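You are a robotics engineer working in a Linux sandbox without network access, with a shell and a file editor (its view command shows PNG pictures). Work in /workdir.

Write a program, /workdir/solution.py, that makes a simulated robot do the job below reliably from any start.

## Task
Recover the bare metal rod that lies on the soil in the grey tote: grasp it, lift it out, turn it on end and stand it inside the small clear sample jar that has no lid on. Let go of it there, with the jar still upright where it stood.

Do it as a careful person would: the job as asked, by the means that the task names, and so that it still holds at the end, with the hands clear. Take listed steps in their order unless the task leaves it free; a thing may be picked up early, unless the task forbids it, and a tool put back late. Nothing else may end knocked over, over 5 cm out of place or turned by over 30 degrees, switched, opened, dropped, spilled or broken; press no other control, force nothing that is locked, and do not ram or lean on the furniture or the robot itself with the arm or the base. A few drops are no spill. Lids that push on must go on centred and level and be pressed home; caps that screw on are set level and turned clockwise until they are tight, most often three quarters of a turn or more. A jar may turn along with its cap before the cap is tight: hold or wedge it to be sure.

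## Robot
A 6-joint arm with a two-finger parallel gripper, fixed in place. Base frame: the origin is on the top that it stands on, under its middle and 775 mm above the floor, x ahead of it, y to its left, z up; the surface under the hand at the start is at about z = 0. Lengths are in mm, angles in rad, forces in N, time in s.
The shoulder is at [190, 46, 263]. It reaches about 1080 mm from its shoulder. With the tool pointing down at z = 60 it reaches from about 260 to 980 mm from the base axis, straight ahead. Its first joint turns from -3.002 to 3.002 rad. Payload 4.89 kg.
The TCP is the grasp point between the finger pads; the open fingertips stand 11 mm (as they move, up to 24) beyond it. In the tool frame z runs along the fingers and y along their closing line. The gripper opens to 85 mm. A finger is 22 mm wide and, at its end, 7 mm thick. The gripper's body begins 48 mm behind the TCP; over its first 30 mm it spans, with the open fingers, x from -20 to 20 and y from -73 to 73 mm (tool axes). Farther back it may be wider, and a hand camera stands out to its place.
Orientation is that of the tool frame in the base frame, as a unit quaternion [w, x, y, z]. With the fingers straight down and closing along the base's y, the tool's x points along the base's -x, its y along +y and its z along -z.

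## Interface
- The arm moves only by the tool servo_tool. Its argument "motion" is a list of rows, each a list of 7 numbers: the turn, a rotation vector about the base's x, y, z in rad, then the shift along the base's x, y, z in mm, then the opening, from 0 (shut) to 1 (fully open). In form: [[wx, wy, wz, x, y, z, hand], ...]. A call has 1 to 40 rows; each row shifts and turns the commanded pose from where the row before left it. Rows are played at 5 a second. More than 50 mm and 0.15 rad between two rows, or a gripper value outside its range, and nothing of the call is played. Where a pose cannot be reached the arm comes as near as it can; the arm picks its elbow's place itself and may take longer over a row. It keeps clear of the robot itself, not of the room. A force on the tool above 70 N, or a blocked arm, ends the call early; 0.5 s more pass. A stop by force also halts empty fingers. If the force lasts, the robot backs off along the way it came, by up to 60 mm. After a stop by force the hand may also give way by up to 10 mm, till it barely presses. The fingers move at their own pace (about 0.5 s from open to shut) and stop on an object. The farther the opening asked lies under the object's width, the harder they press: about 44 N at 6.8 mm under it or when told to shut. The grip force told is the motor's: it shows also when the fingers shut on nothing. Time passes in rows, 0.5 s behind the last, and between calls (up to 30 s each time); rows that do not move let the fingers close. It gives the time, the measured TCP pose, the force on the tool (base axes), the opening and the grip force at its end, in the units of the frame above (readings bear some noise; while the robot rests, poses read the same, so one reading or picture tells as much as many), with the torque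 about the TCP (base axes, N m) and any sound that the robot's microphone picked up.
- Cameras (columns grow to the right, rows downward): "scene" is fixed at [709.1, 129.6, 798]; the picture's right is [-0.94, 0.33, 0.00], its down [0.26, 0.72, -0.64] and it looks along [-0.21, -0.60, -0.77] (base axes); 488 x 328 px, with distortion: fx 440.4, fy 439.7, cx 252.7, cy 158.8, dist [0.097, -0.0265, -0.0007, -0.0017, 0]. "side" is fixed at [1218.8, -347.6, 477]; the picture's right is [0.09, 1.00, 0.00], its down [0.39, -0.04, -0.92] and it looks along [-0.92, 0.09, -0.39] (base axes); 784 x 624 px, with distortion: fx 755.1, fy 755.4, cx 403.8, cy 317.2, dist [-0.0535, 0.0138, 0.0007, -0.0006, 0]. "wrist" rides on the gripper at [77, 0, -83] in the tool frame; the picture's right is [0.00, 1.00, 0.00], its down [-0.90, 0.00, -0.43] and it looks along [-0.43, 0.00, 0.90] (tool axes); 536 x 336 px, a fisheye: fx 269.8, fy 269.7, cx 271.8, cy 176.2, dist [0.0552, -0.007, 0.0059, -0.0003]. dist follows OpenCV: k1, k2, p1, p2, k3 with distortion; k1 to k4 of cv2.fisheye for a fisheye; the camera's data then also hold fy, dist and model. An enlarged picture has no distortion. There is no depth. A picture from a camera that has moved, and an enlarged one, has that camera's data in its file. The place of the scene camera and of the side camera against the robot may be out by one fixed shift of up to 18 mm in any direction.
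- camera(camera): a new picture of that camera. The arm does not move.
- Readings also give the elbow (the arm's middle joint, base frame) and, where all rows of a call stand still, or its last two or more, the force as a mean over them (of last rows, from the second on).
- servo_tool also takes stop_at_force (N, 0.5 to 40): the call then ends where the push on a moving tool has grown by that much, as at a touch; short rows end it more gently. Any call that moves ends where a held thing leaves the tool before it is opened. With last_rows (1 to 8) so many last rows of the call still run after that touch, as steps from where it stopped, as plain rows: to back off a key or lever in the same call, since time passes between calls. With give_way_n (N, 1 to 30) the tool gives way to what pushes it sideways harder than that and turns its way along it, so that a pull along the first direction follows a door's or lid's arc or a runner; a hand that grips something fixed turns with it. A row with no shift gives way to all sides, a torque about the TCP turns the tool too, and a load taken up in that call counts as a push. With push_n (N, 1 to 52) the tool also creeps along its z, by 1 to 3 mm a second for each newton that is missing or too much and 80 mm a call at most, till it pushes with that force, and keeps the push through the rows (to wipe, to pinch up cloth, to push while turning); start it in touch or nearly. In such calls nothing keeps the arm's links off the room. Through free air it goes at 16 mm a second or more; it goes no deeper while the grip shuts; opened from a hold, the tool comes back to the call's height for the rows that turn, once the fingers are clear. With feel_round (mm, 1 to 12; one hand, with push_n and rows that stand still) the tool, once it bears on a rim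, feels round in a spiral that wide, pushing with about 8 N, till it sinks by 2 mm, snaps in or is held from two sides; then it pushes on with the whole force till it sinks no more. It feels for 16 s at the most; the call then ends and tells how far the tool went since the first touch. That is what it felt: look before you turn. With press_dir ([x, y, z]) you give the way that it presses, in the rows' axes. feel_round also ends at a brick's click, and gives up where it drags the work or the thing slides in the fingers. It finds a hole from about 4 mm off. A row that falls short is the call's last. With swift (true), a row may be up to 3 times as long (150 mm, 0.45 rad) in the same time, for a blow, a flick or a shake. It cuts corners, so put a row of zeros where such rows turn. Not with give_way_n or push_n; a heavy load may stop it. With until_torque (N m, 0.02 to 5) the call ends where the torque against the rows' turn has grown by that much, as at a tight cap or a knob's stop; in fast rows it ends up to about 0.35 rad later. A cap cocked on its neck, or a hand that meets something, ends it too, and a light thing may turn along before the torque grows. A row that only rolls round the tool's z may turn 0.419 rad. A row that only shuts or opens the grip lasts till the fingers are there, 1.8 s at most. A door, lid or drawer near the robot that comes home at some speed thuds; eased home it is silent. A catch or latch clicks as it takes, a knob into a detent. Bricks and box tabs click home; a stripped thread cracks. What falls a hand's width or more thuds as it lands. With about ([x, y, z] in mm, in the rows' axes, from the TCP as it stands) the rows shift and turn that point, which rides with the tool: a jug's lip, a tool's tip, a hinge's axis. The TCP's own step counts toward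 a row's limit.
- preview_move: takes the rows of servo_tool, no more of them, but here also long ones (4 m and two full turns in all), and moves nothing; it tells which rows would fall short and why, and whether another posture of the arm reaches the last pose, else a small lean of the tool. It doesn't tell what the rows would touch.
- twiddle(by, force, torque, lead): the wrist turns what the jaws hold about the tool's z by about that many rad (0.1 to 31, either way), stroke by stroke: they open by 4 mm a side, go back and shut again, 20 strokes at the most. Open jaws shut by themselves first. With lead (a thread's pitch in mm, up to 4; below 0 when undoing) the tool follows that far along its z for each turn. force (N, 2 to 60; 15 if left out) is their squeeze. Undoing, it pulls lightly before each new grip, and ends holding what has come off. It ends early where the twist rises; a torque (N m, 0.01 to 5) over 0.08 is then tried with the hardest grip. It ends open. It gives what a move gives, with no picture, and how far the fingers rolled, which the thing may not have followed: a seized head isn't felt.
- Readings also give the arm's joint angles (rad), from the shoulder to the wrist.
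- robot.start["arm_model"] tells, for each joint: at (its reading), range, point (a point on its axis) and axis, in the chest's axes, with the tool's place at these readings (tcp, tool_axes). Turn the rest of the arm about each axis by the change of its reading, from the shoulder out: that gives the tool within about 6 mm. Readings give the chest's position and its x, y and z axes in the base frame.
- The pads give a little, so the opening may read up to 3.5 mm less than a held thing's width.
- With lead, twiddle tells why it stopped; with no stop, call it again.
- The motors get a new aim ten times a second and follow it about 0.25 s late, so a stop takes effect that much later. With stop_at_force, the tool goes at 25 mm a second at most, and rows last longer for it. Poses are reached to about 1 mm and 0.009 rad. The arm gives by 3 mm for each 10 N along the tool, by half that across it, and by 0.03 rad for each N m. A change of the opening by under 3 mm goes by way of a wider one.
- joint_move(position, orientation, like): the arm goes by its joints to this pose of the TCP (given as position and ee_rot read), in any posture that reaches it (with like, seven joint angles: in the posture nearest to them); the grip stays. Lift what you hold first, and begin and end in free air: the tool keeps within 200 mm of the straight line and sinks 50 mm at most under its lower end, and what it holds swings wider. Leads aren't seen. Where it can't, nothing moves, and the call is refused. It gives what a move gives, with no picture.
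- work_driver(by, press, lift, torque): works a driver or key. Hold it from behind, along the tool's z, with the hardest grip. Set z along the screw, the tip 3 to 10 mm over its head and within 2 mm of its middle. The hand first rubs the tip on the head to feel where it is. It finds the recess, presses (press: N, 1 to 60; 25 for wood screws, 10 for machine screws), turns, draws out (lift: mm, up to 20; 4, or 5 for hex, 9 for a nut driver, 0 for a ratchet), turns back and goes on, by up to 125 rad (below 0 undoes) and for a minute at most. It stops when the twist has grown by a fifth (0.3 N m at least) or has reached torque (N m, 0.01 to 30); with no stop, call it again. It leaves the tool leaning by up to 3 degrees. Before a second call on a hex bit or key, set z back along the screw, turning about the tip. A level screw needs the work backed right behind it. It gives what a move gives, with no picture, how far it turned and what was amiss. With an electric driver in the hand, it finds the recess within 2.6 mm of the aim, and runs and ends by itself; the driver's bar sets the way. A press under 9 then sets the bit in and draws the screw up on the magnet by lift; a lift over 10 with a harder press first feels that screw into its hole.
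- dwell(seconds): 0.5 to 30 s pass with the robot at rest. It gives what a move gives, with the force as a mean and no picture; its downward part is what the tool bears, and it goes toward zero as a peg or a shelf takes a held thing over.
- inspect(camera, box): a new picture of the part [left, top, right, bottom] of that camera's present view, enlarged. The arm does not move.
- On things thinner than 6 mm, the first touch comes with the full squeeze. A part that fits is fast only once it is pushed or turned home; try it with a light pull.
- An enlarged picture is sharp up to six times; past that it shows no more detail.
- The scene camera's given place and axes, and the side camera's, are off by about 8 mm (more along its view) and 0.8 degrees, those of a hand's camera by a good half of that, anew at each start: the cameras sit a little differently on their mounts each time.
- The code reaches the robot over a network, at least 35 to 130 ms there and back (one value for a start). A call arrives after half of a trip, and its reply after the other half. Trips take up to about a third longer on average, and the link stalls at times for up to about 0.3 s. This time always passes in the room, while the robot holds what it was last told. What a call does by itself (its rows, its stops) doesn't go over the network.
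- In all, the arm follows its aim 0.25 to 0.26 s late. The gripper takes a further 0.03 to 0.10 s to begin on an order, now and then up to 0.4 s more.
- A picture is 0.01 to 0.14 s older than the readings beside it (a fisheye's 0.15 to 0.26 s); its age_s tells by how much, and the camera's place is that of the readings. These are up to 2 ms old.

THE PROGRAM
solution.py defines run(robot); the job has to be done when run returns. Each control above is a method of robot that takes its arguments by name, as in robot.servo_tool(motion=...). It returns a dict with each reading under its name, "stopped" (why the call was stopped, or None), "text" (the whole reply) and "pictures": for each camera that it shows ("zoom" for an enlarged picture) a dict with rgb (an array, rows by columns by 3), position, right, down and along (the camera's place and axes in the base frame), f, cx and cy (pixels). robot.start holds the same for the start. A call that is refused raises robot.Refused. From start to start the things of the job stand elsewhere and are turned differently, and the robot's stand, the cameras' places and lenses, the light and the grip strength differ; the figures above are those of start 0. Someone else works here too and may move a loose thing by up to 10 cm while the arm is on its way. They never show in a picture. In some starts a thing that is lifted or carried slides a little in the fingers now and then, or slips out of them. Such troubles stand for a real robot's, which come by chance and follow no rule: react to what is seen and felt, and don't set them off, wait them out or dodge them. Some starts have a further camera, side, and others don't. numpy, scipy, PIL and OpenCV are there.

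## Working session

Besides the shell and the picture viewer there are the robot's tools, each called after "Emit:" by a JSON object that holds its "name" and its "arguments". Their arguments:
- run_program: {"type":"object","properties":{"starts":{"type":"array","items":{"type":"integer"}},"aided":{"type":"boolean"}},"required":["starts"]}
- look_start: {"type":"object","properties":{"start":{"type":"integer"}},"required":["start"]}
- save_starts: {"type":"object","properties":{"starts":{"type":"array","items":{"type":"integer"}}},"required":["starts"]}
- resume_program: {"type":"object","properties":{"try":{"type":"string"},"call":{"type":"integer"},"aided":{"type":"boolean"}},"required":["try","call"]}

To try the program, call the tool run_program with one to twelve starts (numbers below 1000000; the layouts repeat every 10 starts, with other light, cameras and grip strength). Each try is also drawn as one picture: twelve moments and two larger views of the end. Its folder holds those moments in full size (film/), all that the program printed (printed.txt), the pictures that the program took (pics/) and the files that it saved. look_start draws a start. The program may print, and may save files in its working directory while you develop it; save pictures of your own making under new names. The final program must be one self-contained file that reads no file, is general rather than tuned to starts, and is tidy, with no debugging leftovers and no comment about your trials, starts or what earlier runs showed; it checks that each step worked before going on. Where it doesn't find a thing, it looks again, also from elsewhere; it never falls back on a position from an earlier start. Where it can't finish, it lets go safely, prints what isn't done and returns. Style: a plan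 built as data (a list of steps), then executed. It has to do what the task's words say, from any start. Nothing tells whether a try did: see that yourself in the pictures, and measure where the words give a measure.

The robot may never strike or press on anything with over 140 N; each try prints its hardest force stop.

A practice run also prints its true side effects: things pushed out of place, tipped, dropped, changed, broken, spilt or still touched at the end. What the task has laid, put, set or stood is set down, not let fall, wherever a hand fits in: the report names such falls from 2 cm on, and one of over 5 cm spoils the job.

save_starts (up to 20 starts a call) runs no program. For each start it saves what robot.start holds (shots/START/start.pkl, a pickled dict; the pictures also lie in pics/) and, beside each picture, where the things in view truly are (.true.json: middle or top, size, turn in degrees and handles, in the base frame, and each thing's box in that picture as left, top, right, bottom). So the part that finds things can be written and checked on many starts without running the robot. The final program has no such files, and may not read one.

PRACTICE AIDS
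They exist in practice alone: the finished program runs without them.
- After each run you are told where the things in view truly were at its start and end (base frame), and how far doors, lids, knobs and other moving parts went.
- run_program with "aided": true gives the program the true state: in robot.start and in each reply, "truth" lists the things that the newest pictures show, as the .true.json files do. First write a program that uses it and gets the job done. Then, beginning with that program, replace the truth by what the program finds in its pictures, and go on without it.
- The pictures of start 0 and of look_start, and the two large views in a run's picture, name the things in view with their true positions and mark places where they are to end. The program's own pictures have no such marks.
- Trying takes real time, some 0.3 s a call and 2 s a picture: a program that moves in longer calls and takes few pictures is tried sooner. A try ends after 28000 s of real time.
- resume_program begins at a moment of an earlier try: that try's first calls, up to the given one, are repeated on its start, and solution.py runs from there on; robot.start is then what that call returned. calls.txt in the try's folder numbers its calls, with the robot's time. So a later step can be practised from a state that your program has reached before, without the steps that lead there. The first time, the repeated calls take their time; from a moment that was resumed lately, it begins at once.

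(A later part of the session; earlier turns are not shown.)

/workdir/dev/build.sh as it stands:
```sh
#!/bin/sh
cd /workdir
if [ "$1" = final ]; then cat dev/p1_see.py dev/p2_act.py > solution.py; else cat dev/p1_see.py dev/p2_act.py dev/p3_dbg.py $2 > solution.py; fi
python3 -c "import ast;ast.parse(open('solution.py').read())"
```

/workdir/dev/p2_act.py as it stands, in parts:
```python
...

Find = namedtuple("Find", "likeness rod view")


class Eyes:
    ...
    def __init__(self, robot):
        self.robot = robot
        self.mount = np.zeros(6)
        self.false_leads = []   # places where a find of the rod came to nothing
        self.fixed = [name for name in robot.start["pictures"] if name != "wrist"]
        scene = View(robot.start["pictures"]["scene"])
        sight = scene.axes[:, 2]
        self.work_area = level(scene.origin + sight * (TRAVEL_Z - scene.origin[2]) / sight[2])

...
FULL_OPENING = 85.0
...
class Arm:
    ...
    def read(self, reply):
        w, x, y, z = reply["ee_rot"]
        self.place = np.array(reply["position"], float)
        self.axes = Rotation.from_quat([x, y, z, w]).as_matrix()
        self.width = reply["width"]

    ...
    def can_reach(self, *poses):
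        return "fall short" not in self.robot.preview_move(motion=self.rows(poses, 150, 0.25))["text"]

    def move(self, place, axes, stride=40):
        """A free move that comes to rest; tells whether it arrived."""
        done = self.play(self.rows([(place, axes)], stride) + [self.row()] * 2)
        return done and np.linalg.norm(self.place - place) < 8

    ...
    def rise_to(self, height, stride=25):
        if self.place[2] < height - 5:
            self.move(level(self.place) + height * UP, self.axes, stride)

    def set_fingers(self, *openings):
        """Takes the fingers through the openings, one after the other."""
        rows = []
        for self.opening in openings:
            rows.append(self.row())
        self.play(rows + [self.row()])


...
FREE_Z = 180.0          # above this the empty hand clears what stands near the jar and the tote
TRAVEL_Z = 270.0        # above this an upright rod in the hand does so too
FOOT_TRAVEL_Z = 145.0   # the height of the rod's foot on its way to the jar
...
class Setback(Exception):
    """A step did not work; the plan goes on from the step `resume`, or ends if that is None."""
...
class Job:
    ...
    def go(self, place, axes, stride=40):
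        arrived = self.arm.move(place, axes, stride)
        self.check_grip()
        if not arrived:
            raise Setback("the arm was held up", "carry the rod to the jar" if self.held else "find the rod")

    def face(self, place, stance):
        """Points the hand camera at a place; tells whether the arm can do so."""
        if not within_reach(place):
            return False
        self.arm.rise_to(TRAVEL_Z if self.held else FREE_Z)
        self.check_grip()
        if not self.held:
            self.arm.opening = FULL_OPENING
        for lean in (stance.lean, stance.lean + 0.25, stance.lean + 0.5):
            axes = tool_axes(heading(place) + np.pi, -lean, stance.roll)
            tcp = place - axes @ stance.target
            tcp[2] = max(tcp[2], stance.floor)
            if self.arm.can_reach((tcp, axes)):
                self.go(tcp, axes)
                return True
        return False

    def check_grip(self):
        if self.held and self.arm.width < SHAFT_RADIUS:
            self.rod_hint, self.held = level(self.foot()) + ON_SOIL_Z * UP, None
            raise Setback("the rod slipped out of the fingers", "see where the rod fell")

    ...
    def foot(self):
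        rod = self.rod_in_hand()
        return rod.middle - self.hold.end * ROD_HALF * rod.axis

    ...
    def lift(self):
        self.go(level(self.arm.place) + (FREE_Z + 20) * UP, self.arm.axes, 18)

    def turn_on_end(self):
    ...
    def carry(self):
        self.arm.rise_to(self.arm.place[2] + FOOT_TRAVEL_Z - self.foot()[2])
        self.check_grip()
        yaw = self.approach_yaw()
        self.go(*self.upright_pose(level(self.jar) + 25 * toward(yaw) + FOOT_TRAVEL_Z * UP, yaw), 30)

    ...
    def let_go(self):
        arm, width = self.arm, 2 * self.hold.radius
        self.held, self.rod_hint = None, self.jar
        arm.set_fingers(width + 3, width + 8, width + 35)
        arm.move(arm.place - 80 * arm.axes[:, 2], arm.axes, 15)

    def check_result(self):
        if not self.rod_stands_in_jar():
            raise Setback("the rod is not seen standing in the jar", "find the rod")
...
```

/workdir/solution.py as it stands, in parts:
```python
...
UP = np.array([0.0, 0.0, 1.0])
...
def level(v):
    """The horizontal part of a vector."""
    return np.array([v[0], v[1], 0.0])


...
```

```bash
cd /workdir; python3 - <<'E'
def rep(a,b):
    global s
    assert s.count(a)==1,a
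    s=s.replace(a,b)
p='dev/p2_act.py'; s=open(p).read()
rep('''            raise Setback("the arm was held up", "carry the rod to the jar" if self.held else "find the rod")
''','''            raise Setback("the arm was held up", "lift the rod out" if self.held else "find the rod")

    def go_up(self, height, stride=25):
        if self.arm.place[2] < height - 5:
            self.go(level(self.arm.place) + height * UP, self.arm.axes, stride)
''')
rep('''        """Points the hand camera at a place; tells whether the arm can do so."""''','''        """Points the hand camera at a place; tells whether the arm got there."""''')
rep('''        self.arm.rise_to(TRAVEL_Z if self.held else FREE_Z)
        self.check_grip()
        if not self.held:
            self.arm.opening = FULL_OPENING
''','''        if self.held:
            self.go_up(TRAVEL_Z)
        else:
            self.arm.rise_to(FREE_Z)
            self.arm.opening = FULL_OPENING
''')
rep('''            if self.arm.can_reach((tcp, axes)):
                self.go(tcp, axes)
                return True
        return False
''','''            if self.arm.can_reach((tcp, axes)):
                arrived = self.arm.move(tcp, axes)
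                self.check_grip()
                return arrived
        return False
''')
rep('''        self.go(level(self.arm.place) + (FREE_Z + 20) * UP, self.arm.axes, 18)
''','''        self.go_up(FREE_Z + 20, 18)
''')
rep('''        self.arm.rise_to(self.arm.place[2] + FOOT_TRAVEL_Z - self.foot()[2])
        self.check_grip()
''','''        self.go_up(self.arm.place[2] + FOOT_TRAVEL_Z - self.foot()[2])
''')
rep('''        self.held, self.rod_hint = None, self.jar
        arm.set_fingers(width + 3, width + 8, width + 35)
''','''        arm.set_fingers(width + 3, width + 8, width + 35)
        if arm.width < width + 20:
            raise Setback("the fingers did not open", "let go")
        self.held, self.rod_hint = None, self.jar
''')
rep('''Find = namedtuple("Find", "likeness rod view")
''','''WORK_Z = 270.0      # at about this height the scene camera looks at the middle of the work area

Find = namedtuple("Find", "likeness rod view")
''')
rep("sight * (TRAVEL_Z - scene.origin[2])","sight * (WORK_Z - scene.origin[2])")
open(p,'w').write(s)
E
dev/build.sh final; awk 'length>115{print FILENAME": "FNR": "length}' solution.py; sed -n '/^# -* the cameras/,/^# -* the arm/p;/^class Job/,$p' solution.py
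```

```text
# ---------------------------------------------------------------- the cameras

# From these values on the rod counts as seen.
LIKELY, UNMISTAKABLE = 0.7, 1.0         # the likeness of a first find, in outline and colour
GREY_ENOUGH = 0.04                      # its greyness when it is looked at again
CLEAR_HELD, CLEAR_IN_JAR = 0.45, 0.42   # the clarity of its outline

WORK_Z = 270.0      # at about this height the scene camera looks at the middle of the work area

Find = namedtuple("Find", "likeness rod view")


class Eyes:
    """Takes pictures and finds the jar and the rod in them."""

    def __init__(self, robot):
        self.robot = robot
        self.mount = np.zeros(6)
        self.false_leads = []   # places where a find of the rod came to nothing
        self.fixed = [name for name in robot.start["pictures"] if name != "wrist"]
        scene = View(robot.start["pictures"]["scene"])
        sight = scene.axes[:, 2]
        self.work_area = level(scene.origin + sight * (WORK_Z - scene.origin[2]) / sight[2])

    def view(self, camera, picture):
        return View(picture, self.mount) if camera == "wrist" else View(picture)

    def wide(self, camera):
        return self.view(camera, self.robot.camera(camera=camera)["pictures"][camera])

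    def enlarged(self, camera, wide, points, margin):
        """An enlarged picture that holds the points, with `margin` mm round them."""
        offsets = margin * np.vstack([wide.axes.T[:2], -wide.axes.T[:2]])
        pixels = wide.project(np.reshape(points, (-1, 1, 3)) + offsets).reshape(-1, 2)
        size = np.array([wide.width, wide.height])
        low, high = np.clip(pixels.min(0), 0, size), np.clip(pixels.max(0), 0, size)
        half = np.clip((high - low).max(), 50, size.min()) / 2
        middle = np.clip((low + high) / 2, half, size - half)
        box = [int(v) for v in np.r_[middle - half, middle + half]]
        return self.view(camera, self.robot.inspect(camera=camera, box=box)["pictures"]["zoom"])

    def enlarged_rod(self, camera, wide, rod, margin):
        ends = rod.middle + np.outer([-ROD_HALF, ROD_HALF], rod.axis)
        return self.enlarged(camera, wide, ends, margin)

    def collar(self, near, reach, wide=None):
        """The collar's middle and a sighting of it by the hand camera, or None."""
        wide = wide or self.wide("wrist")
        for _, place in spot_collars(wide, near, reach)[:3]:
            close = self.enlarged("wrist", wide, place, 42)
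            fit = fit_collar(close, place)
            if fit:
                return fit[0], (close.picture, fit[1])
        return None

    def lying_rod(self, cameras, near, reach):
        """The likeliest find of the lying rod in these cameras, or None."""
        finds = []
        wides = {camera: self.wide(camera) for camera in cameras}
        for height, camera in product((ON_SOIL_Z, ON_BENCH_Z), cameras):
            bars = [bar for _, bar in spot_rods(wides[camera], near, reach, height) if self.worth_a_look(bar)]
            for bar in bars[:3]:
                close = self.enlarged_rod(camera, wides[camera], bar, 30)
                fit = fit_spotted_rod(close, bar)
                find = Find(fit.merit + 3 * greyness(wides[camera], fit.rod), fit.rod, close)
                if find.likeness > LIKELY and self.worth_a_look(find.rod):
                    if find.likeness > UNMISTAKABLE:
                        return find
                    finds.append(find)
        return max(finds, key=lambda find: find.likeness, default=None)

    def worth_a_look(self, rod):
        misled = sum(np.linalg.norm(rod.middle - place) < 40 for place in self.false_leads)
        return within_reach(rod.middle) and misled < 2

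    def jar_hints(self):
        for camera in self.fixed:
            collars = spot_collars(self.wide(camera), self.work_area, 700)
            yield from [place for _, place in collars if within_reach(place)][:2]

    def rod_hints(self):
        find = self.lying_rod(self.fixed, self.work_area, 600)
        if find:
            yield find.rod.middle

    def sweep(self):
        """Places spread over the work area, to look at when no fixed camera helps."""
        return [distance * toward(heading(self.work_area) + angle) + COLLAR_Z * UP
                for angle in (0.0, -0.4, 0.4) for distance in (620, 880)]


# ---------------------------------------------------------------- the arm
class Job:
    """The steps of the plan and what they have learned so far."""

    def __init__(self, robot):
        self.arm, self.eyes = Arm(robot), Eyes(robot)
        self.jar = None         # the middle of the jar's collar
        self.sighting = None    # the picture in which the jar was last found
        self.tote = None        # a place in the tote
        self.rod_hint = None    # where to look for the rod first
        self.rod = None         # the rod as it lay
        self.rod_views = []     # the pictures in which it was measured there
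        self.hold = None
        self.held = None        # the rod in the tool frame, while it is in the hand
        self.failed_holds = []
        self.failed_entries = 0

    # -- helpers

    def go(self, place, axes, stride=40):
        arrived = self.arm.move(place, axes, stride)
        self.check_grip()
        if not arrived:
            raise Setback("the arm was held up", "lift the rod out" if self.held else "find the rod")

    def go_up(self, height, stride=25):
        if self.arm.place[2] < height - 5:
            self.go(level(self.arm.place) + height * UP, self.arm.axes, stride)

    def face(self, place, stance):
        """Points the hand camera at a place; tells whether the arm got there."""
        if not within_reach(place):
            return False
        if self.held:
            self.go_up(TRAVEL_Z)
        else:
            self.arm.rise_to(FREE_Z)
            self.arm.opening = FULL_OPENING
        for lean in (stance.lean, stance.lean + 0.25, stance.lean + 0.5):
            axes = tool_axes(heading(place) + np.pi, -lean, stance.roll)
            tcp = place - axes @ stance.target
            tcp[2] = max(tcp[2], stance.floor)
            if self.arm.can_reach((tcp, axes)):
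                arrived = self.arm.move(tcp, axes)
                self.check_grip()
                return arrived
        return False

    def check_grip(self):
        if self.held and self.arm.width < SHAFT_RADIUS:
            self.rod_hint, self.held = level(self.foot()) + ON_SOIL_Z * UP, None
            raise Setback("the rod slipped out of the fingers", "see where the rod fell")

    def rod_in_hand(self):
        return Rod(self.arm.place + self.arm.axes @ self.held.middle, self.arm.axes @ self.held.axis)

    def foot(self):
        rod = self.rod_in_hand()
        return rod.middle - self.hold.end * ROD_HALF * rod.axis

    def measure_held(self, wide):
        """Updates how the rod sits in the fingers; tells whether it was seen clearly."""
        arm, guess = self.arm, self.rod_in_hand()
        close = self.eyes.enlarged_rod("wrist", wide, guess, 22)
        pads = arm.place + arm.axes @ pad_point(self.hold)
        rod, _, clarity = fit_held_rod(close, guess, pads, arm.axes[:, 1])
        if clarity > CLEAR_HELD:
            self.held = Rod(arm.axes.T @ (rod.middle - arm.place), arm.axes.T @ rod.axis)
        return clarity > CLEAR_HELD

    def upright_pose(self, foot, yaw):
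        """The tool's pose that stands the held rod on `foot`, the camera side toward `yaw`."""
        axes = tool_axes(yaw, SLANT - np.pi / 2)
        top = self.hold.end * self.held.axis
        axes = turn(np.cross(axes @ top, UP)) @ axes
        return foot - axes @ (self.held.middle - ROD_HALF * top), axes

    def approach_yaw(self):
        away_from_tote = np.sign(np.cross(self.jar, self.tote)[2])
        angle = APPROACHES[self.failed_entries % len(APPROACHES)]
        return heading(self.jar) + np.pi + angle * away_from_tote

    def search_jar(self, stance):
        known = [] if self.jar is None else [self.jar]
        for place in chain(known, self.eyes.jar_hints(), self.eyes.sweep()):
            found = self.face(place, stance) and self.eyes.collar(place, 260)
            if found:
                self.jar, self.sighting = found
                return
        raise Setback("no open jar was found")

    def add_rod_view(self):
        """Refines the lying rod with a picture from where the hand is now."""
        wide = self.eyes.wide("wrist")
        self.rod_views.append(self.eyes.enlarged_rod("wrist", wide, self.rod, 25))
        rod = fit_rod(self.rod_views, self.rod, free_doubt(self.rod, 3, 0.08, 8)).rod
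        if greyness(wide, rod) < GREY_ENOUGH:
            self.eyes.false_leads.append(self.rod.middle)
            raise Setback("a closer look does not show the rod there", "find the rod")
        self.rod = rod

    def rod_stands_in_jar(self):
        """Looks at the jar from the side; tells whether the rod stands in it."""
        for stance in CHECKS:
            wide = self.face(self.jar, stance) and self.eyes.wide("wrist")
            found = wide and self.eyes.collar(self.jar, 150, wide)
            if found:
                self.jar = found[0]
                close = self.eyes.enlarged_rod("wrist", wide, Rod(self.jar - 10 * UP, UP), 35)
                if standing_clarity(close, self.jar, self.hold.end) > CLEAR_IN_JAR:
                    return True
        return False

    def put_back(self):
        """Lays the held rod down where it was taken up, and lets go."""
        arm = self.arm
        tcp, axes = grasp_pose(self.rod, self.hold)
        arm.rise_to(TRAVEL_Z)
        arm.move(level(tcp) + TRAVEL_Z * UP, axes, 30)
        arm.move(level(tcp) + FREE_Z * UP, axes, 25)
        arm.feel_down((tcp[2] + 15, 5), (tcp[2] - 3, 2.5))
        self.held = None
        arm.set_fingers(2 * self.hold.radius + 17)
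        arm.rise_to(FREE_Z)

    # -- the steps

    def survey(self):
        self.rod_hint = next(self.eyes.rod_hints(), None)

    def find_jar(self):
        self.search_jar(OVERVIEW)

    def calibrate(self):
        sightings = [self.sighting]
        for stance in CALIBRATION:
            found = len(sightings) < 4 and self.face(self.jar, stance) and self.eyes.collar(self.jar, 70)
            if found:
                sightings.append(found[1])
        mount, jar, misfit = fit_mount(sightings, self.jar)
        if len(sightings) < 3 or misfit > 0.4:
            raise Setback("the views of the jar do not agree", "find the jar")
        self.eyes.mount, self.jar = mount, jar

    def find_rod(self):
        known = [] if self.rod_hint is None else [self.rod_hint]
        for place in chain(known, self.eyes.rod_hints(), self.eyes.sweep()):
            find = self.face(place, OVERVIEW) and self.eyes.lying_rod(["wrist"], place, 260)
            if find:
                self.rod, self.rod_views, self.rod_hint = find.rod, [find.view], find.rod.middle
                return
        raise Setback("no rod was found that the hand can get at")

    def choose_hold(self):
        def room(hold):
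            """The distance between the jar and the low part of the hand, up to what is ample."""
            tcp, axes = grasp_pose(self.rod, hold)
            hand = tcp - np.outer(np.arange(-25, 200, 25), axes[:, 2])
            return min([100] + [np.linalg.norm(level(p - self.jar)) for p in hand if p[2] < JAR_LIP_Z + 30])

        for hold in sorted(HOLDS, key=lambda h: (self.failed_holds.count(h), -room(h))):
            tcp, axes = grasp_pose(self.rod, hold)
            if room(hold) > 60 and self.arm.can_reach((level(tcp) + FREE_Z * UP, axes), (tcp, axes)):
                self.hold = hold
                return
        self.eyes.false_leads.append(self.rod.middle)
        raise Setback("the hand cannot get at what was found", "find the rod")

    def measure_rod(self):
        seen_from = self.rod_views[0].origin - self.rod.middle
        other_side = np.sign(np.cross(seen_from, UP) @ self.rod.axis)
        yaw = limit_twist(self.rod.middle, heading(-self.hold.end * self.rod.axis), MOST_TWIST - 0.3)
        axes = turn(0.35 * other_side * self.rod.axis) @ tool_axes(yaw, 0.4)
        tcp = self.rod.middle - 140 * axes[:, 2]
        tcp[2] = max(tcp[2], FREE_Z + 15)
        if self.arm.can_reach((tcp, axes)):
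            self.go(tcp, axes)
            self.add_rod_view()
        tcp, axes = grasp_pose(self.rod, self.hold)
        self.arm.opening = 2 * self.hold.radius + 17
        self.go(level(tcp) + max(tcp[2] + 50, FREE_Z - 15) * UP, axes)
        self.add_rod_view()

    def grasp(self):
        arm, hold = self.arm, self.hold
        tcp, axes = grasp_pose(self.rod, hold)
        self.go(level(tcp) + arm.place[2] * UP, axes)
        if arm.feel_down((tcp[2] + 10, 5), (tcp[2], 2.5)):
            if arm.place[2] - tcp[2] > hold.depth - 5:
                self.failed_holds.append(hold)
                raise Setback("the hand met something on its way down", "find the rod")
            arm.move(arm.place + 1.5 * UP, arm.axes)
        width = 2 * hold.radius
        arm.set_fingers(width + 11, width + 7, width + 3, 0, 0)
        if not width - 4.5 < arm.width < width + 2:
            self.failed_holds.append(hold)
            arm.set_fingers(width + 17)
            raise Setback("the fingers did not close on the rod", "find the rod")
        middle = arm.axes.T @ (self.rod.middle - arm.place) * [1, 0, 1]
        self.held = Rod(middle, unit(arm.axes.T @ self.rod.axis * [1, 0, 1]))
        if self.tote is None:
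            self.tote = self.rod.middle

    def lift(self):
        self.go_up(FREE_Z + 20, 18)

    def turn_on_end(self):
        yaw = limit_twist(self.arm.place, heading(self.arm.axes[:, 0]), 1.0)
        tcp, axes = self.upright_pose(FOOT_TRAVEL_Z * UP, yaw)
        self.go(level(self.arm.place) + tcp[2] * UP, axes)
        if not self.measure_held(self.eyes.wide("wrist")):
            self.put_back()
            raise Setback("the rod does not sit well in the fingers", "find the rod")

    def carry(self):
        self.go_up(self.arm.place[2] + FOOT_TRAVEL_Z - self.foot()[2])
        yaw = self.approach_yaw()
        self.go(*self.upright_pose(level(self.jar) + 25 * toward(yaw) + FOOT_TRAVEL_Z * UP, yaw), 30)

    def aim(self):
        for _ in range(6):
            wide = self.eyes.wide("wrist")
            found = self.eyes.collar(self.jar, 150, wide)
            if not found:
                self.search_jar(OVERVIEW_HOLDING)
                raise Setback("the jar had to be looked for again", "carry the rod to the jar")
            self.jar = found[0]
            if not self.measure_held(wide):
                break
            foot = self.jar + (JAR_LIP_Z - COLLAR_Z + 12) * UP
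            tilt = np.linalg.norm(level(self.rod_in_hand().axis))
            if np.linalg.norm(level(self.foot() - foot)) < 2.5 and tilt < 0.04:
                return
            self.go(*self.upright_pose(foot, self.approach_yaw()), 15)
        self.failed_entries += 1
        raise Setback("the rod could not be lined up with the jar", "carry the rod to the jar")

    def lower(self):
        bench = self.jar[2] - COLLAR_Z
        hand = bench + self.arm.place[2] - self.foot()[2]
        touched = self.arm.feel_down((hand + JAR_LIP_Z - 5, 3), (hand + JAR_FLOOR_Z + 10, 5), (hand - 5, 2.5))
        self.check_grip()
        found = self.eyes.collar(self.jar, 40)
        centred = found and np.linalg.norm(level(found[0] - self.foot())) < 14
        if not (touched and centred and self.foot()[2] < bench + JAR_FLOOR_Z + 18):
            self.failed_entries += 1
            raise Setback("the rod did not come down on the jar's floor", "carry the rod to the jar")

    def let_go(self):
        arm, width = self.arm, 2 * self.hold.radius
        arm.set_fingers(width + 3, width + 8, width + 35)
        if arm.width < width + 20:
            raise Setback("the fingers did not open", "let go")
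        self.held, self.rod_hint = None, self.jar
        arm.move(arm.place - 80 * arm.axes[:, 2], arm.axes, 15)

    def check_result(self):
        if not self.rod_stands_in_jar():
            raise Setback("the rod is not seen standing in the jar", "find the rod")

    def see_where_rod_fell(self):
        self.arm.set_fingers(60)
        self.failed_holds = []
        over_jar = np.linalg.norm(level(self.rod_hint - self.jar)) < 40
        if not (over_jar and self.rod_stands_in_jar()):
            raise Setback("the rod has to be picked up again", "find the rod")


# ---------------------------------------------------------------- the plan

Step = namedtuple("Step", "name action then", defaults=[None])
PLAN = [
    Step("look over the bench", Job.survey),
    Step("find the jar", Job.find_jar),
    Step("calibrate the hand camera", Job.calibrate),
    Step("find the rod", Job.find_rod),
    Step("choose a hold", Job.choose_hold),
    Step("measure the rod", Job.measure_rod),
    Step("grasp the rod", Job.grasp),
    Step("lift the rod out", Job.lift),
    Step("turn the rod on end", Job.turn_on_end),
    Step("carry the rod to the jar", Job.carry),
    Step("line the rod up with the jar", Job.aim),
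    Step("lower the rod into the jar", Job.lower),
    Step("let go", Job.let_go),
    Step("check that the rod stands in the jar", Job.check_result, then="done"),
    Step("see where the rod fell", Job.see_where_rod_fell, then="done"),
]
MOST_SETBACKS = 16


def run(robot):
    job = Job(robot)
    names = [step.name for step in PLAN] + ["done"]
    index = setbacks = 0
    while index < len(PLAN):
        step = PLAN[index]
        try:
            step.action(job)
            index = names.index(step.then) if step.then else index + 1
        except (Setback, robot.Refused) as trouble:
            print(f"{step.name}: {trouble}")
            setbacks += 1
            resume = getattr(trouble, "resume", None)
            if resume is None or setbacks > MOST_SETBACKS:
                if job.held:
                    job.put_back()
                job.arm.rise_to(FREE_Z)
                print(f"Not done: the rod is not known to stand in the jar (stopped at '{step.name}').")
                return
            index = names.index(resume)
    print("Done: the rod stands in the jar.")
```

```bash
cd /workdir; cat dev/build.sh; cat dev/inj.sh; wc -l solution.py; cat solution.py | sed -n 1,420p
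```

```text
#!/bin/sh
cd /workdir
if [ "$1" = final ]; then cat dev/p1_see.py dev/p2_act.py > solution.py; else cat dev/p1_see.py dev/p2_act.py dev/p3_dbg.py $2 > solution.py; fi
python3 -c "import ast;ast.parse(open('solution.py').read())"
#!/bin/sh
cd /workdir; (echo "FAULTS = $1"; cat dev/inject.py) > dev/inj_tmp.py; dev/build.sh debug dev/inj_tmp.py
952 solution.py
"""Take the bare metal rod out of the tote and stand it in the open sample jar.

The hand camera is first calibrated on the red collar of the jar.  The rod is then
gripped near one end with the tool slanted by 45 degrees, so that a quarter turn about
the closing line of the fingers stands it on end with the tool still pointing down.
Lengths are in mm, angles in rad, forces in N; all places are in the base frame.
"""
from collections import namedtuple
from itertools import chain, product

import cv2
import numpy as np
from scipy.ndimage import gaussian_filter1d, maximum_filter, maximum_filter1d
from scipy.optimize import least_squares
from scipy.spatial.transform import Rotation

UP = np.array([0.0, 0.0, 1.0])

# The jar: heights over the bench, and the red collar round its neck.
JAR_LIP_Z = 93.0
JAR_FLOOR_Z = 3.5
COLLAR_Z = 78.0
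COLLAR_RADIUS = 25.5
COLLAR_THICKNESS = 1.2

# The rod: places along it count from its middle toward its thick head.
ROD_HALF = 64.5
HEAD_RADIUS = 12.6
SHAFT_RADIUS = 8.95
ON_SOIL_Z, ON_BENCH_Z = 80.0, 12.0      # rough heights of the lying rod, for spotting it
BAR_CELL = 3.0                          # the cell of the plans in which it is spotted

# What shows of it: bands of its side and rings round it, each with its weight in a fit.
Band = namedtuple("Band", "along radius flare length weight")
Ring = namedtuple("Ring", "along radius is_end weight")
ROD_BANDS = ([Band(s, SHAFT_RADIUS, 0.0, 9.0, 1.0) for s in range(-51, 22, 10)]
             + [Band(26.5, (SHAFT_RADIUS + HEAD_RADIUS) / 2, 1.0, 3.5, 1.0)]
             + [Band(s, HEAD_RADIUS, 0.0, 9.0, 0.7) for s in (35, 45, 55)])
ROD_RINGS = [Ring(-64.5, SHAFT_RADIUS, True, 6.0), Ring(-56.5, SHAFT_RADIUS, False, 4.0),
             Ring(4.1, SHAFT_RADIUS, False, 4.0), Ring(65.0, HEAD_RADIUS, True, 6.0)]

Rod = namedtuple("Rod", "middle axis")


# ---------------------------------------------------------------- geometry

def unit(v):
    return np.asarray(v, float) / np.linalg.norm(v)


def level(v):
    """The horizontal part of a vector."""
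    return np.array([v[0], v[1], 0.0])


def heading(v):
    return float(np.arctan2(v[1], v[0]))


def toward(angle):
    return np.array([np.cos(angle), np.sin(angle), 0.0])


def within_reach(place):
    return 400 < np.linalg.norm(place[:2]) < 1150


def wrap(angle):
    return (angle + np.pi) % (2 * np.pi) - np.pi


def turn(rotvec):
    return Rotation.from_rotvec(rotvec).as_matrix()


def rotvec(matrix):
    return Rotation.from_matrix(matrix).as_rotvec()


class View:
    """A picture with its camera.  `mount` corrects the camera's place and axes."""

    def __init__(self, picture, mount=np.zeros(6)):
        self.picture = picture
        axes = np.column_stack([picture[k] for k in ("right", "down", "along")])
        self.origin = np.asarray(picture["position"], float) + axes @ mount[:3]
        self.axes = axes @ turn(mount[3:])
        self.height, self.width = picture["rgb"].shape[:2]

    def project(self, points):
        pic = self.picture
        x, y, z = np.moveaxis((points - self.origin) @ self.axes, -1, 0)
        k = pic.get("dist", np.zeros(5))
        r = np.hypot(x, y) + 1e-9
        angle = np.arctan2(r, z)
        if pic.get("model") == "fisheye":
            scale = angle * np.polyval([k[3], k[2], k[1], k[0], 1], angle ** 2) / r
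            a, b = x * scale, y * scale
        else:
            a, b = x / np.maximum(z, 0.3 * r), y / np.maximum(z, 0.3 * r)
            r2 = a * a + b * b
            scale = np.polyval([k[4], k[1], k[0], 1], r2)
            a, b = (a * scale + 2 * k[2] * a * b + k[3] * (r2 + 2 * a * a),
                    b * scale + 2 * k[3] * a * b + k[2] * (r2 + 2 * b * b))
        pixels = np.stack([pic["f"] * a + pic["cx"], pic.get("fy", pic["f"]) * b + pic["cy"]], -1)
        pixels[angle > (1.3 if pic.get("model") == "fisheye" else 1.0)] = -1e4
        return pixels

    def rays(self, pixels):
        """Lines of sight through pixels of an enlarged (undistorted) picture."""
        pic = self.picture
        plane = (pixels - [pic["cx"], pic["cy"]]) / pic["f"]
        return np.column_stack([plane, np.ones(len(plane))]) @ self.axes.T

    def sample(self, image, points):
        """The image's values at a 2-d array of points; NaN outside the picture."""
        pixels = self.project(points).astype(np.float32)
        return cv2.remap(image, pixels[..., 0], pixels[..., 1], cv2.INTER_LINEAR,
                         borderValue=np.nan)

    def brightness(self):
        return np.log(self.picture["rgb"].astype(np.float32).mean(2) + 6)

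    def redness(self):
        rgb = cv2.GaussianBlur(self.picture["rgb"].astype(np.float32), (0, 0), 0.6)
        return np.log((rgb[..., 0] + 6) / (rgb[..., 1] + 6))

    def tint(self):
        """Low on bare metal, also under a greenish cast; higher on brown, green and blue."""
        return np.abs(self.redness() + 0.12)


# ---------------------------------------------------------------- spotting things

def plan_grid(middle, reach, cell, angle=0.0):
    """A square of level points round `middle`; its columns run along `angle`."""
    steps = np.arange(-reach, reach + cell / 2, cell)
    return (middle + steps[None, :, None] * toward(angle)
            + steps[:, None, None] * toward(angle + np.pi / 2))


def shifted(image, columns, rows):
    """The image as read that many cells farther on."""
    move = np.float32([[1, 0, -columns], [0, 1, -rows]])
    return cv2.warpAffine(image, move, image.shape[::-1], borderValue=np.nan)


def mean_of_lowest(maps, count):
    """High only where nearly all of the maps are; what is unseen counts as zero."""
    return np.sort(np.nan_to_num(np.array(maps)), axis=0)[:count].mean(0)


def peaks(score, least, apart):
    return zip(*np.nonzero((score > least) & (score == maximum_filter(score, apart))))


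def spot_collars(view, near, reach):
    """(score, place) of thin red circles of the collar's size, the best first."""
    cell = 2.0
    grid = plan_grid(level(near) + COLLAR_Z * UP, reach, cell)
    red = cv2.GaussianBlur(view.sample(view.redness(), grid), (5, 5), 0.8)
    sectors = []
    for angle in np.arange(20) * np.pi / 10:
        inside, on, outside = (shifted(red, *(toward(angle)[:2] * radius / cell))
                               for radius in COLLAR_RADIUS + np.array([-9.5, -1.8, 6.0]))
        sectors.append(on - np.maximum(inside, outside))
    score = mean_of_lowest(sectors, 15)
    return sorted(((score[p], grid[p]) for p in peaks(score, 0.015, 21)), key=lambda c: -c[0])


def bar_contrast(plan):
    """How much greyer than the ground all round a rod would be that lay along the rows."""
    bar = cv2.sepFilter2D(plan, -1, np.full(13, 1 / 13), np.full(3, 1 / 3))
    patch = cv2.sepFilter2D(plan, -1, np.full(5, 1 / 5), np.full(3, 1 / 3))
    sides = [shifted(bar, along, across) - shifted(bar, along, 0) for along in (-14, 0, 14) for across in (-8, 8)]
    ends = [shifted(patch, 27 * end, 0) - shifted(patch, 18 * end, 0) for end in (-1, 1)]
    return mean_of_lowest(sides + ends, 2)


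def spot_rods(view, near, reach, height):
    """(score, rod) of level grey bars of the rod's size on red-brown ground, the best first."""
    tint = view.tint()
    tint = np.minimum(tint, np.percentile(tint, 85))
    found = []
    for angle in np.arange(24) * np.pi / 24:
        grid = plan_grid(level(near) + height * UP, reach, BAR_CELL, angle)
        score = bar_contrast(view.sample(tint, grid))
        found += [(score[p], Rod(grid[p], toward(angle))) for p in peaks(score, 0.03, 15)]
    best = []
    for score, rod in sorted(found, key=lambda c: -c[0]):
        if all(np.linalg.norm(other.middle - rod.middle) > 50 for _, other in best):
            best.append((score, rod))
    return best


def greyness(view, rod):
    """How much greyer than the ground all round the picture is where this rod would be."""
    steps = BAR_CELL * np.arange(-30, 31)[:, None]
    across = unit(np.cross(rod.axis, rod.middle - view.origin))
    plan = view.sample(view.tint(), rod.middle + steps * rod.axis + steps[:, None] * across)
    return bar_contrast(plan)[30, 30]


# ---------------------------------------------------------------- measuring the jar

def collar_edge(view, middle, span):
    """Pixels on the outer edge of the red collar, sought within `span` of its place."""
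    spokes = np.array([toward(a) for a in np.arange(72) * np.pi / 36])
    radii = COLLAR_RADIUS + np.arange(-span - 2, span + 2, 0.1)
    profiles = view.sample(view.redness(), middle + spokes[:, None] * radii[:, None])
    seen = ~np.isnan(profiles).any(1)
    if not seen.any():
        return np.zeros((0, 2))
    red = np.median(np.sort(profiles[seen], axis=1)[:, -18])
    edge = []
    for spoke, profile in zip(spokes[seen], profiles[seen]):
        ground = np.median(profile[-15:])
        over = np.nonzero(profile > (red + ground) / 2)[0]
        if red - ground > 0.12 and len(over) >= 8:
            edge.append(middle + spoke * (radii[over[-1]] + 0.05))
    return view.project(np.reshape(edge, (-1, 3)))


def collar_misfit(view, pixels, middle):
    """How far each edge pixel lies outside the outline of a collar at `middle`."""
    rays = view.rays(pixels)
    gaps = []
    for z in middle[2] + np.array([-0.5, 0.5]) * COLLAR_THICKNESS:
        hits = view.origin + rays * ((z - view.origin[2]) / rays[:, 2])[:, None]
        gaps.append(np.linalg.norm((hits - middle)[:, :2], axis=1) - COLLAR_RADIUS)
    return np.minimum(*gaps)


def fit_collar(view, guess):
    """The collar's middle and its edge pixels in an enlarged picture, or None."""
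    middle = np.array(guess, float)
    for span in (7, 4, 2.5):
        pixels = collar_edge(view, middle, span)
        if len(pixels) < 30:
            return None
        fit = least_squares(lambda m: collar_misfit(view, pixels, m), middle,
                            loss="cauchy", f_scale=span / 12)
        middle = fit.x
    good = np.abs(fit.fun) < 0.45
    if good.sum() < 36 or abs(middle[2] - COLLAR_Z) > 25:
        return None
    return middle, pixels[good]


def fit_mount(sightings, guess):
    """Solve for the hand camera's mounting error from several views of the collar.

    Returns the correction, the collar's middle and the misfit of the worst view.
    """
    doubt = np.array([5.0] * 3 + [0.008] * 3)

    def misfits(x):
        return [collar_misfit(View(picture, x[:6] * doubt), pixels, x[6:])
                for picture, pixels in sightings]

    def residuals(x):
        return np.concatenate([m / 0.3 for m in misfits(x)] + [x[:6], [(x[8] - COLLAR_Z) / 3]])

    x = least_squares(residuals, np.r_[np.zeros(6), guess]).x
    return x[:6] * doubt, x[6:], max(np.median(np.abs(m)) for m in misfits(x))


# ---------------------------------------------------------------- measuring the rod

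Piece = namedtuple("Piece", "points normal weight is_arc")
Fit = namedtuple("Fit", "rod merit clarity")
PIECE_STEPS = np.linspace(-1, 1, 25)[:, None]


def rod_outline(rod, eye):
    """The pieces of the rod's sides and rings, as they are seen from `eye`."""
    ahead = (rod.middle - eye) @ rod.axis
    sight = rod.middle - eye - ahead * rod.axis
    away, across = unit(sight), unit(np.cross(rod.axis, sight))

    def side(band, way):
        lean = (band.flare * (ahead + band.along) - band.radius) / np.linalg.norm(sight)
        lean = np.clip(lean, -0.9, 0.9)
        radial = way * across * np.sqrt(1 - lean ** 2) + away * lean
        middle = rod.middle + band.along * rod.axis + band.radius * radial
        points = middle + PIECE_STEPS * band.length / 2 * unit(rod.axis + band.flare * radial)
        return Piece(points, unit(radial - band.flare * rod.axis), band.weight, False)

    def arc(ring):
        faces_eye = ring.is_end and (ahead + ring.along) * ring.along < 0
        radials = np.cos(PIECE_STEPS) * (away if faces_eye else -away) + np.sin(PIECE_STEPS) * across
        points = rod.middle + ring.along * rod.axis + ring.radius * radials
        return Piece(points, unit(np.cross(across, points.mean(0) - eye)), ring.weight, True)

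    return [side(band, way) for band, way in product(ROD_BANDS, (-1, 1))] + [arc(ring) for ring in ROD_RINGS]


def edge_evidence(view, pieces, offsets):
    """For each piece, how much each offset along its normal looks like that piece.

    A side is a sharp step in brightness, and beyond it the ground is redder and rougher.
    A ring is a step, however faint, that keeps to the whole of its arc.
    """
    step = offsets[1] - offsets[0]
    points = np.concatenate([p.points[:, None] + offsets[:, None] * p.normal for p in pieces])
    bright, red = (view.sample(image, points) for image in (view.brightness(), view.redness()))

    def rise(profiles, width):
        n = max(1, round(width / step))
        kernel = np.r_[-np.ones(n), 0, np.ones(n)][None] / n
        return cv2.sepFilter2D(profiles, -1, kernel, np.ones(1), borderType=cv2.BORDER_REPLICATE)

    def typical(profiles):
        return np.median(profiles.reshape(len(pieces), -1, len(offsets)), axis=1)

    rough = np.log(typical(np.abs(bright - np.roll(bright, 2, axis=0))) + 0.03)
    sharp = np.abs(typical(rise(bright, 0.4)))
    side = (np.tanh(sharp / 0.35) + np.tanh(np.maximum(typical(rise(red, 2.0)), 0) / 0.12)
            + np.tanh(np.maximum(rise(rough, 1.5), 0) / 1.2))
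    return np.nan_to_num(np.where([[p.is_arc] for p in pieces], np.tanh(sharp / 0.12), side))


def fit_rod(views, guess, doubt):
    """Fit the rod's outline to enlarged pictures.

    Each row of `doubt` is a way in which the guess may be off by one standard deviation:
    a shift (3 numbers) and a turn about the rod's middle (3 numbers).  The merit ranks
    rival fits; the clarity tells how well the outline shows in the poorest view.
    """
    rng = np.random.default_rng(0)
    rod, total = guess, np.zeros(len(doubt))
    offsets = np.arange(-14, 14.01, 0.1)
    for spread, blur in ((1.0, 7), (0.4, 3), (0.15, 1)):
        outlines = [rod_outline(rod, view.origin) for view in views]
        evidence = np.concatenate([edge_evidence(v, o, offsets) for v, o in zip(views, outlines)])
        weights = np.array([p.weight for outline in outlines for p in outline])
        smooth = gaussian_filter1d(maximum_filter1d(evidence, 2 * blur + 1), blur)
        motion = np.array([np.r_[p.normal, np.cross(p.points.mean(0) - rod.middle, p.normal)]
                           for outline in outlines for p in outline]) @ doubt.T
        rows = np.arange(len(motion))

        def read(table, trials):
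            place = np.rint((trials @ motion.T - offsets[0]) / 0.1).astype(int)
            return table[rows, np.clip(place, 0, len(offsets) - 1)]

        trials = rng.normal(0, 1.3 * spread, (12000, len(doubt)))
        for _ in range(12):
            merit = read(smooth, trials) @ weights - 0.2 * ((total + trials) ** 2).sum(1)
            elite = trials[np.argsort(-merit)[:60]]
            jitter = rng.multivariate_normal(np.zeros(len(doubt)), 0.5 * np.cov(elite.T), 1500)
            trials = np.vstack([elite, elite[rng.integers(60, size=1500)] + jitter])
        total += elite[0]
        change = total @ doubt
        rod = Rod(guess.middle + change[:3], turn(change[3:]) @ guess.axis)
    contrast = read(evidence, elite[:1])[0] - evidence.mean(1)
    return Fit(rod, np.average(contrast, weights=weights), contrast.reshape(len(views), -1).mean(1).min())


def free_doubt(rod, shift, angle, depth, sight=UP):
    """The ways in which a loose rod may differ from a guess made along `sight`."""
    sight, none = unit(sight), np.zeros(3)
    across = unit(np.cross(sight, rod.axis))
    return np.array([np.r_[shift * across, none], np.r_[shift * rod.axis, none],
                     np.r_[depth * sight, none], np.r_[none, angle * across],
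                     np.r_[none, angle * np.cross(rod.axis, across)]])


def fit_spotted_rod(view, bar):
    """Fit a spotted bar, which may lie off along its axis and have the head at either end."""
    doubt = free_doubt(bar, 4, 0.1, 25, bar.middle - view.origin)
    trials = [Rod(bar.middle + along * bar.axis, way * bar.axis) for along, way in product((-8, 8), (1, -1))]
    return max((fit_rod([view], trial, doubt) for trial in trials), key=lambda fit: fit.merit)


def held_doubt(rod, pads, closing):
    """The ways in which a rod may have slid or swung between the pads."""
    none = np.zeros(3)
    aside = np.cross(closing, rod.axis)
    swings = [np.r_[np.cross(w, rod.middle - pads), w] for w in (0.03 * closing, 0.02 * aside)]
    return np.array([np.r_[5 * rod.axis, none], np.r_[1.3 * aside, none], np.r_[0.7 * closing, none], *swings])


def fit_held_rod(view, guess, pads, closing):
    """Fit the upright held rod from several swings and sags; a small swing is preferred."""
    fits = []
    for swing, sag in product((0.0, -0.09, 0.09, -0.2, 0.2, -0.35, 0.35), (0, 16)):
        spin = turn(swing * closing)
        trial = Rod(pads + spin @ (guess.middle - sag * UP - pads), spin @ guess.axis)
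        fits.append(fit_rod([view], trial, held_doubt(trial, pads, closing)))
    return max(fits, key=lambda fit: fit.merit - 0.3 * np.linalg.norm(fit.rod.axis - guess.axis))


def standing_clarity(view, collar, top_end):
    """How clearly a rod shows that stands in the jar, upright or leaning on its mouth."""
    middle = collar + (JAR_FLOOR_Z + ROD_HALF - COLLAR_Z) * UP
    doubt = np.diag([5, 5, 1, 0.08, 0.08, 0])[:5]
    leans = [np.zeros(3)] + [0.25 * toward(a) for a in np.arange(6) * np.pi / 3]
    return max(fit_rod([view], Rod(middle, top_end * unit(UP + lean)), doubt).clarity for lean in leans)


# ---------------------------------------------------------------- the cameras

# From these values on the rod counts as seen.
LIKELY, UNMISTAKABLE = 0.7, 1.0         # the likeness of a first find, in outline and colour
GREY_ENOUGH = 0.04                      # its greyness when it is looked at again
CLEAR_HELD, CLEAR_IN_JAR = 0.45, 0.42   # the clarity of its outline

WORK_Z = 270.0      # at about this height the scene camera looks at the middle of the work area

Find = namedtuple("Find", "likeness rod view")


class Eyes:
    """Takes pictures and finds the jar and the rod in them."""

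    def __init__(self, robot):
        self.robot = robot
        self.mount = np.zeros(6)
        self.false_leads = []   # places where a find of the rod came to nothing
        self.fixed = [name for name in robot.start["pictures"] if name != "wrist"]
```

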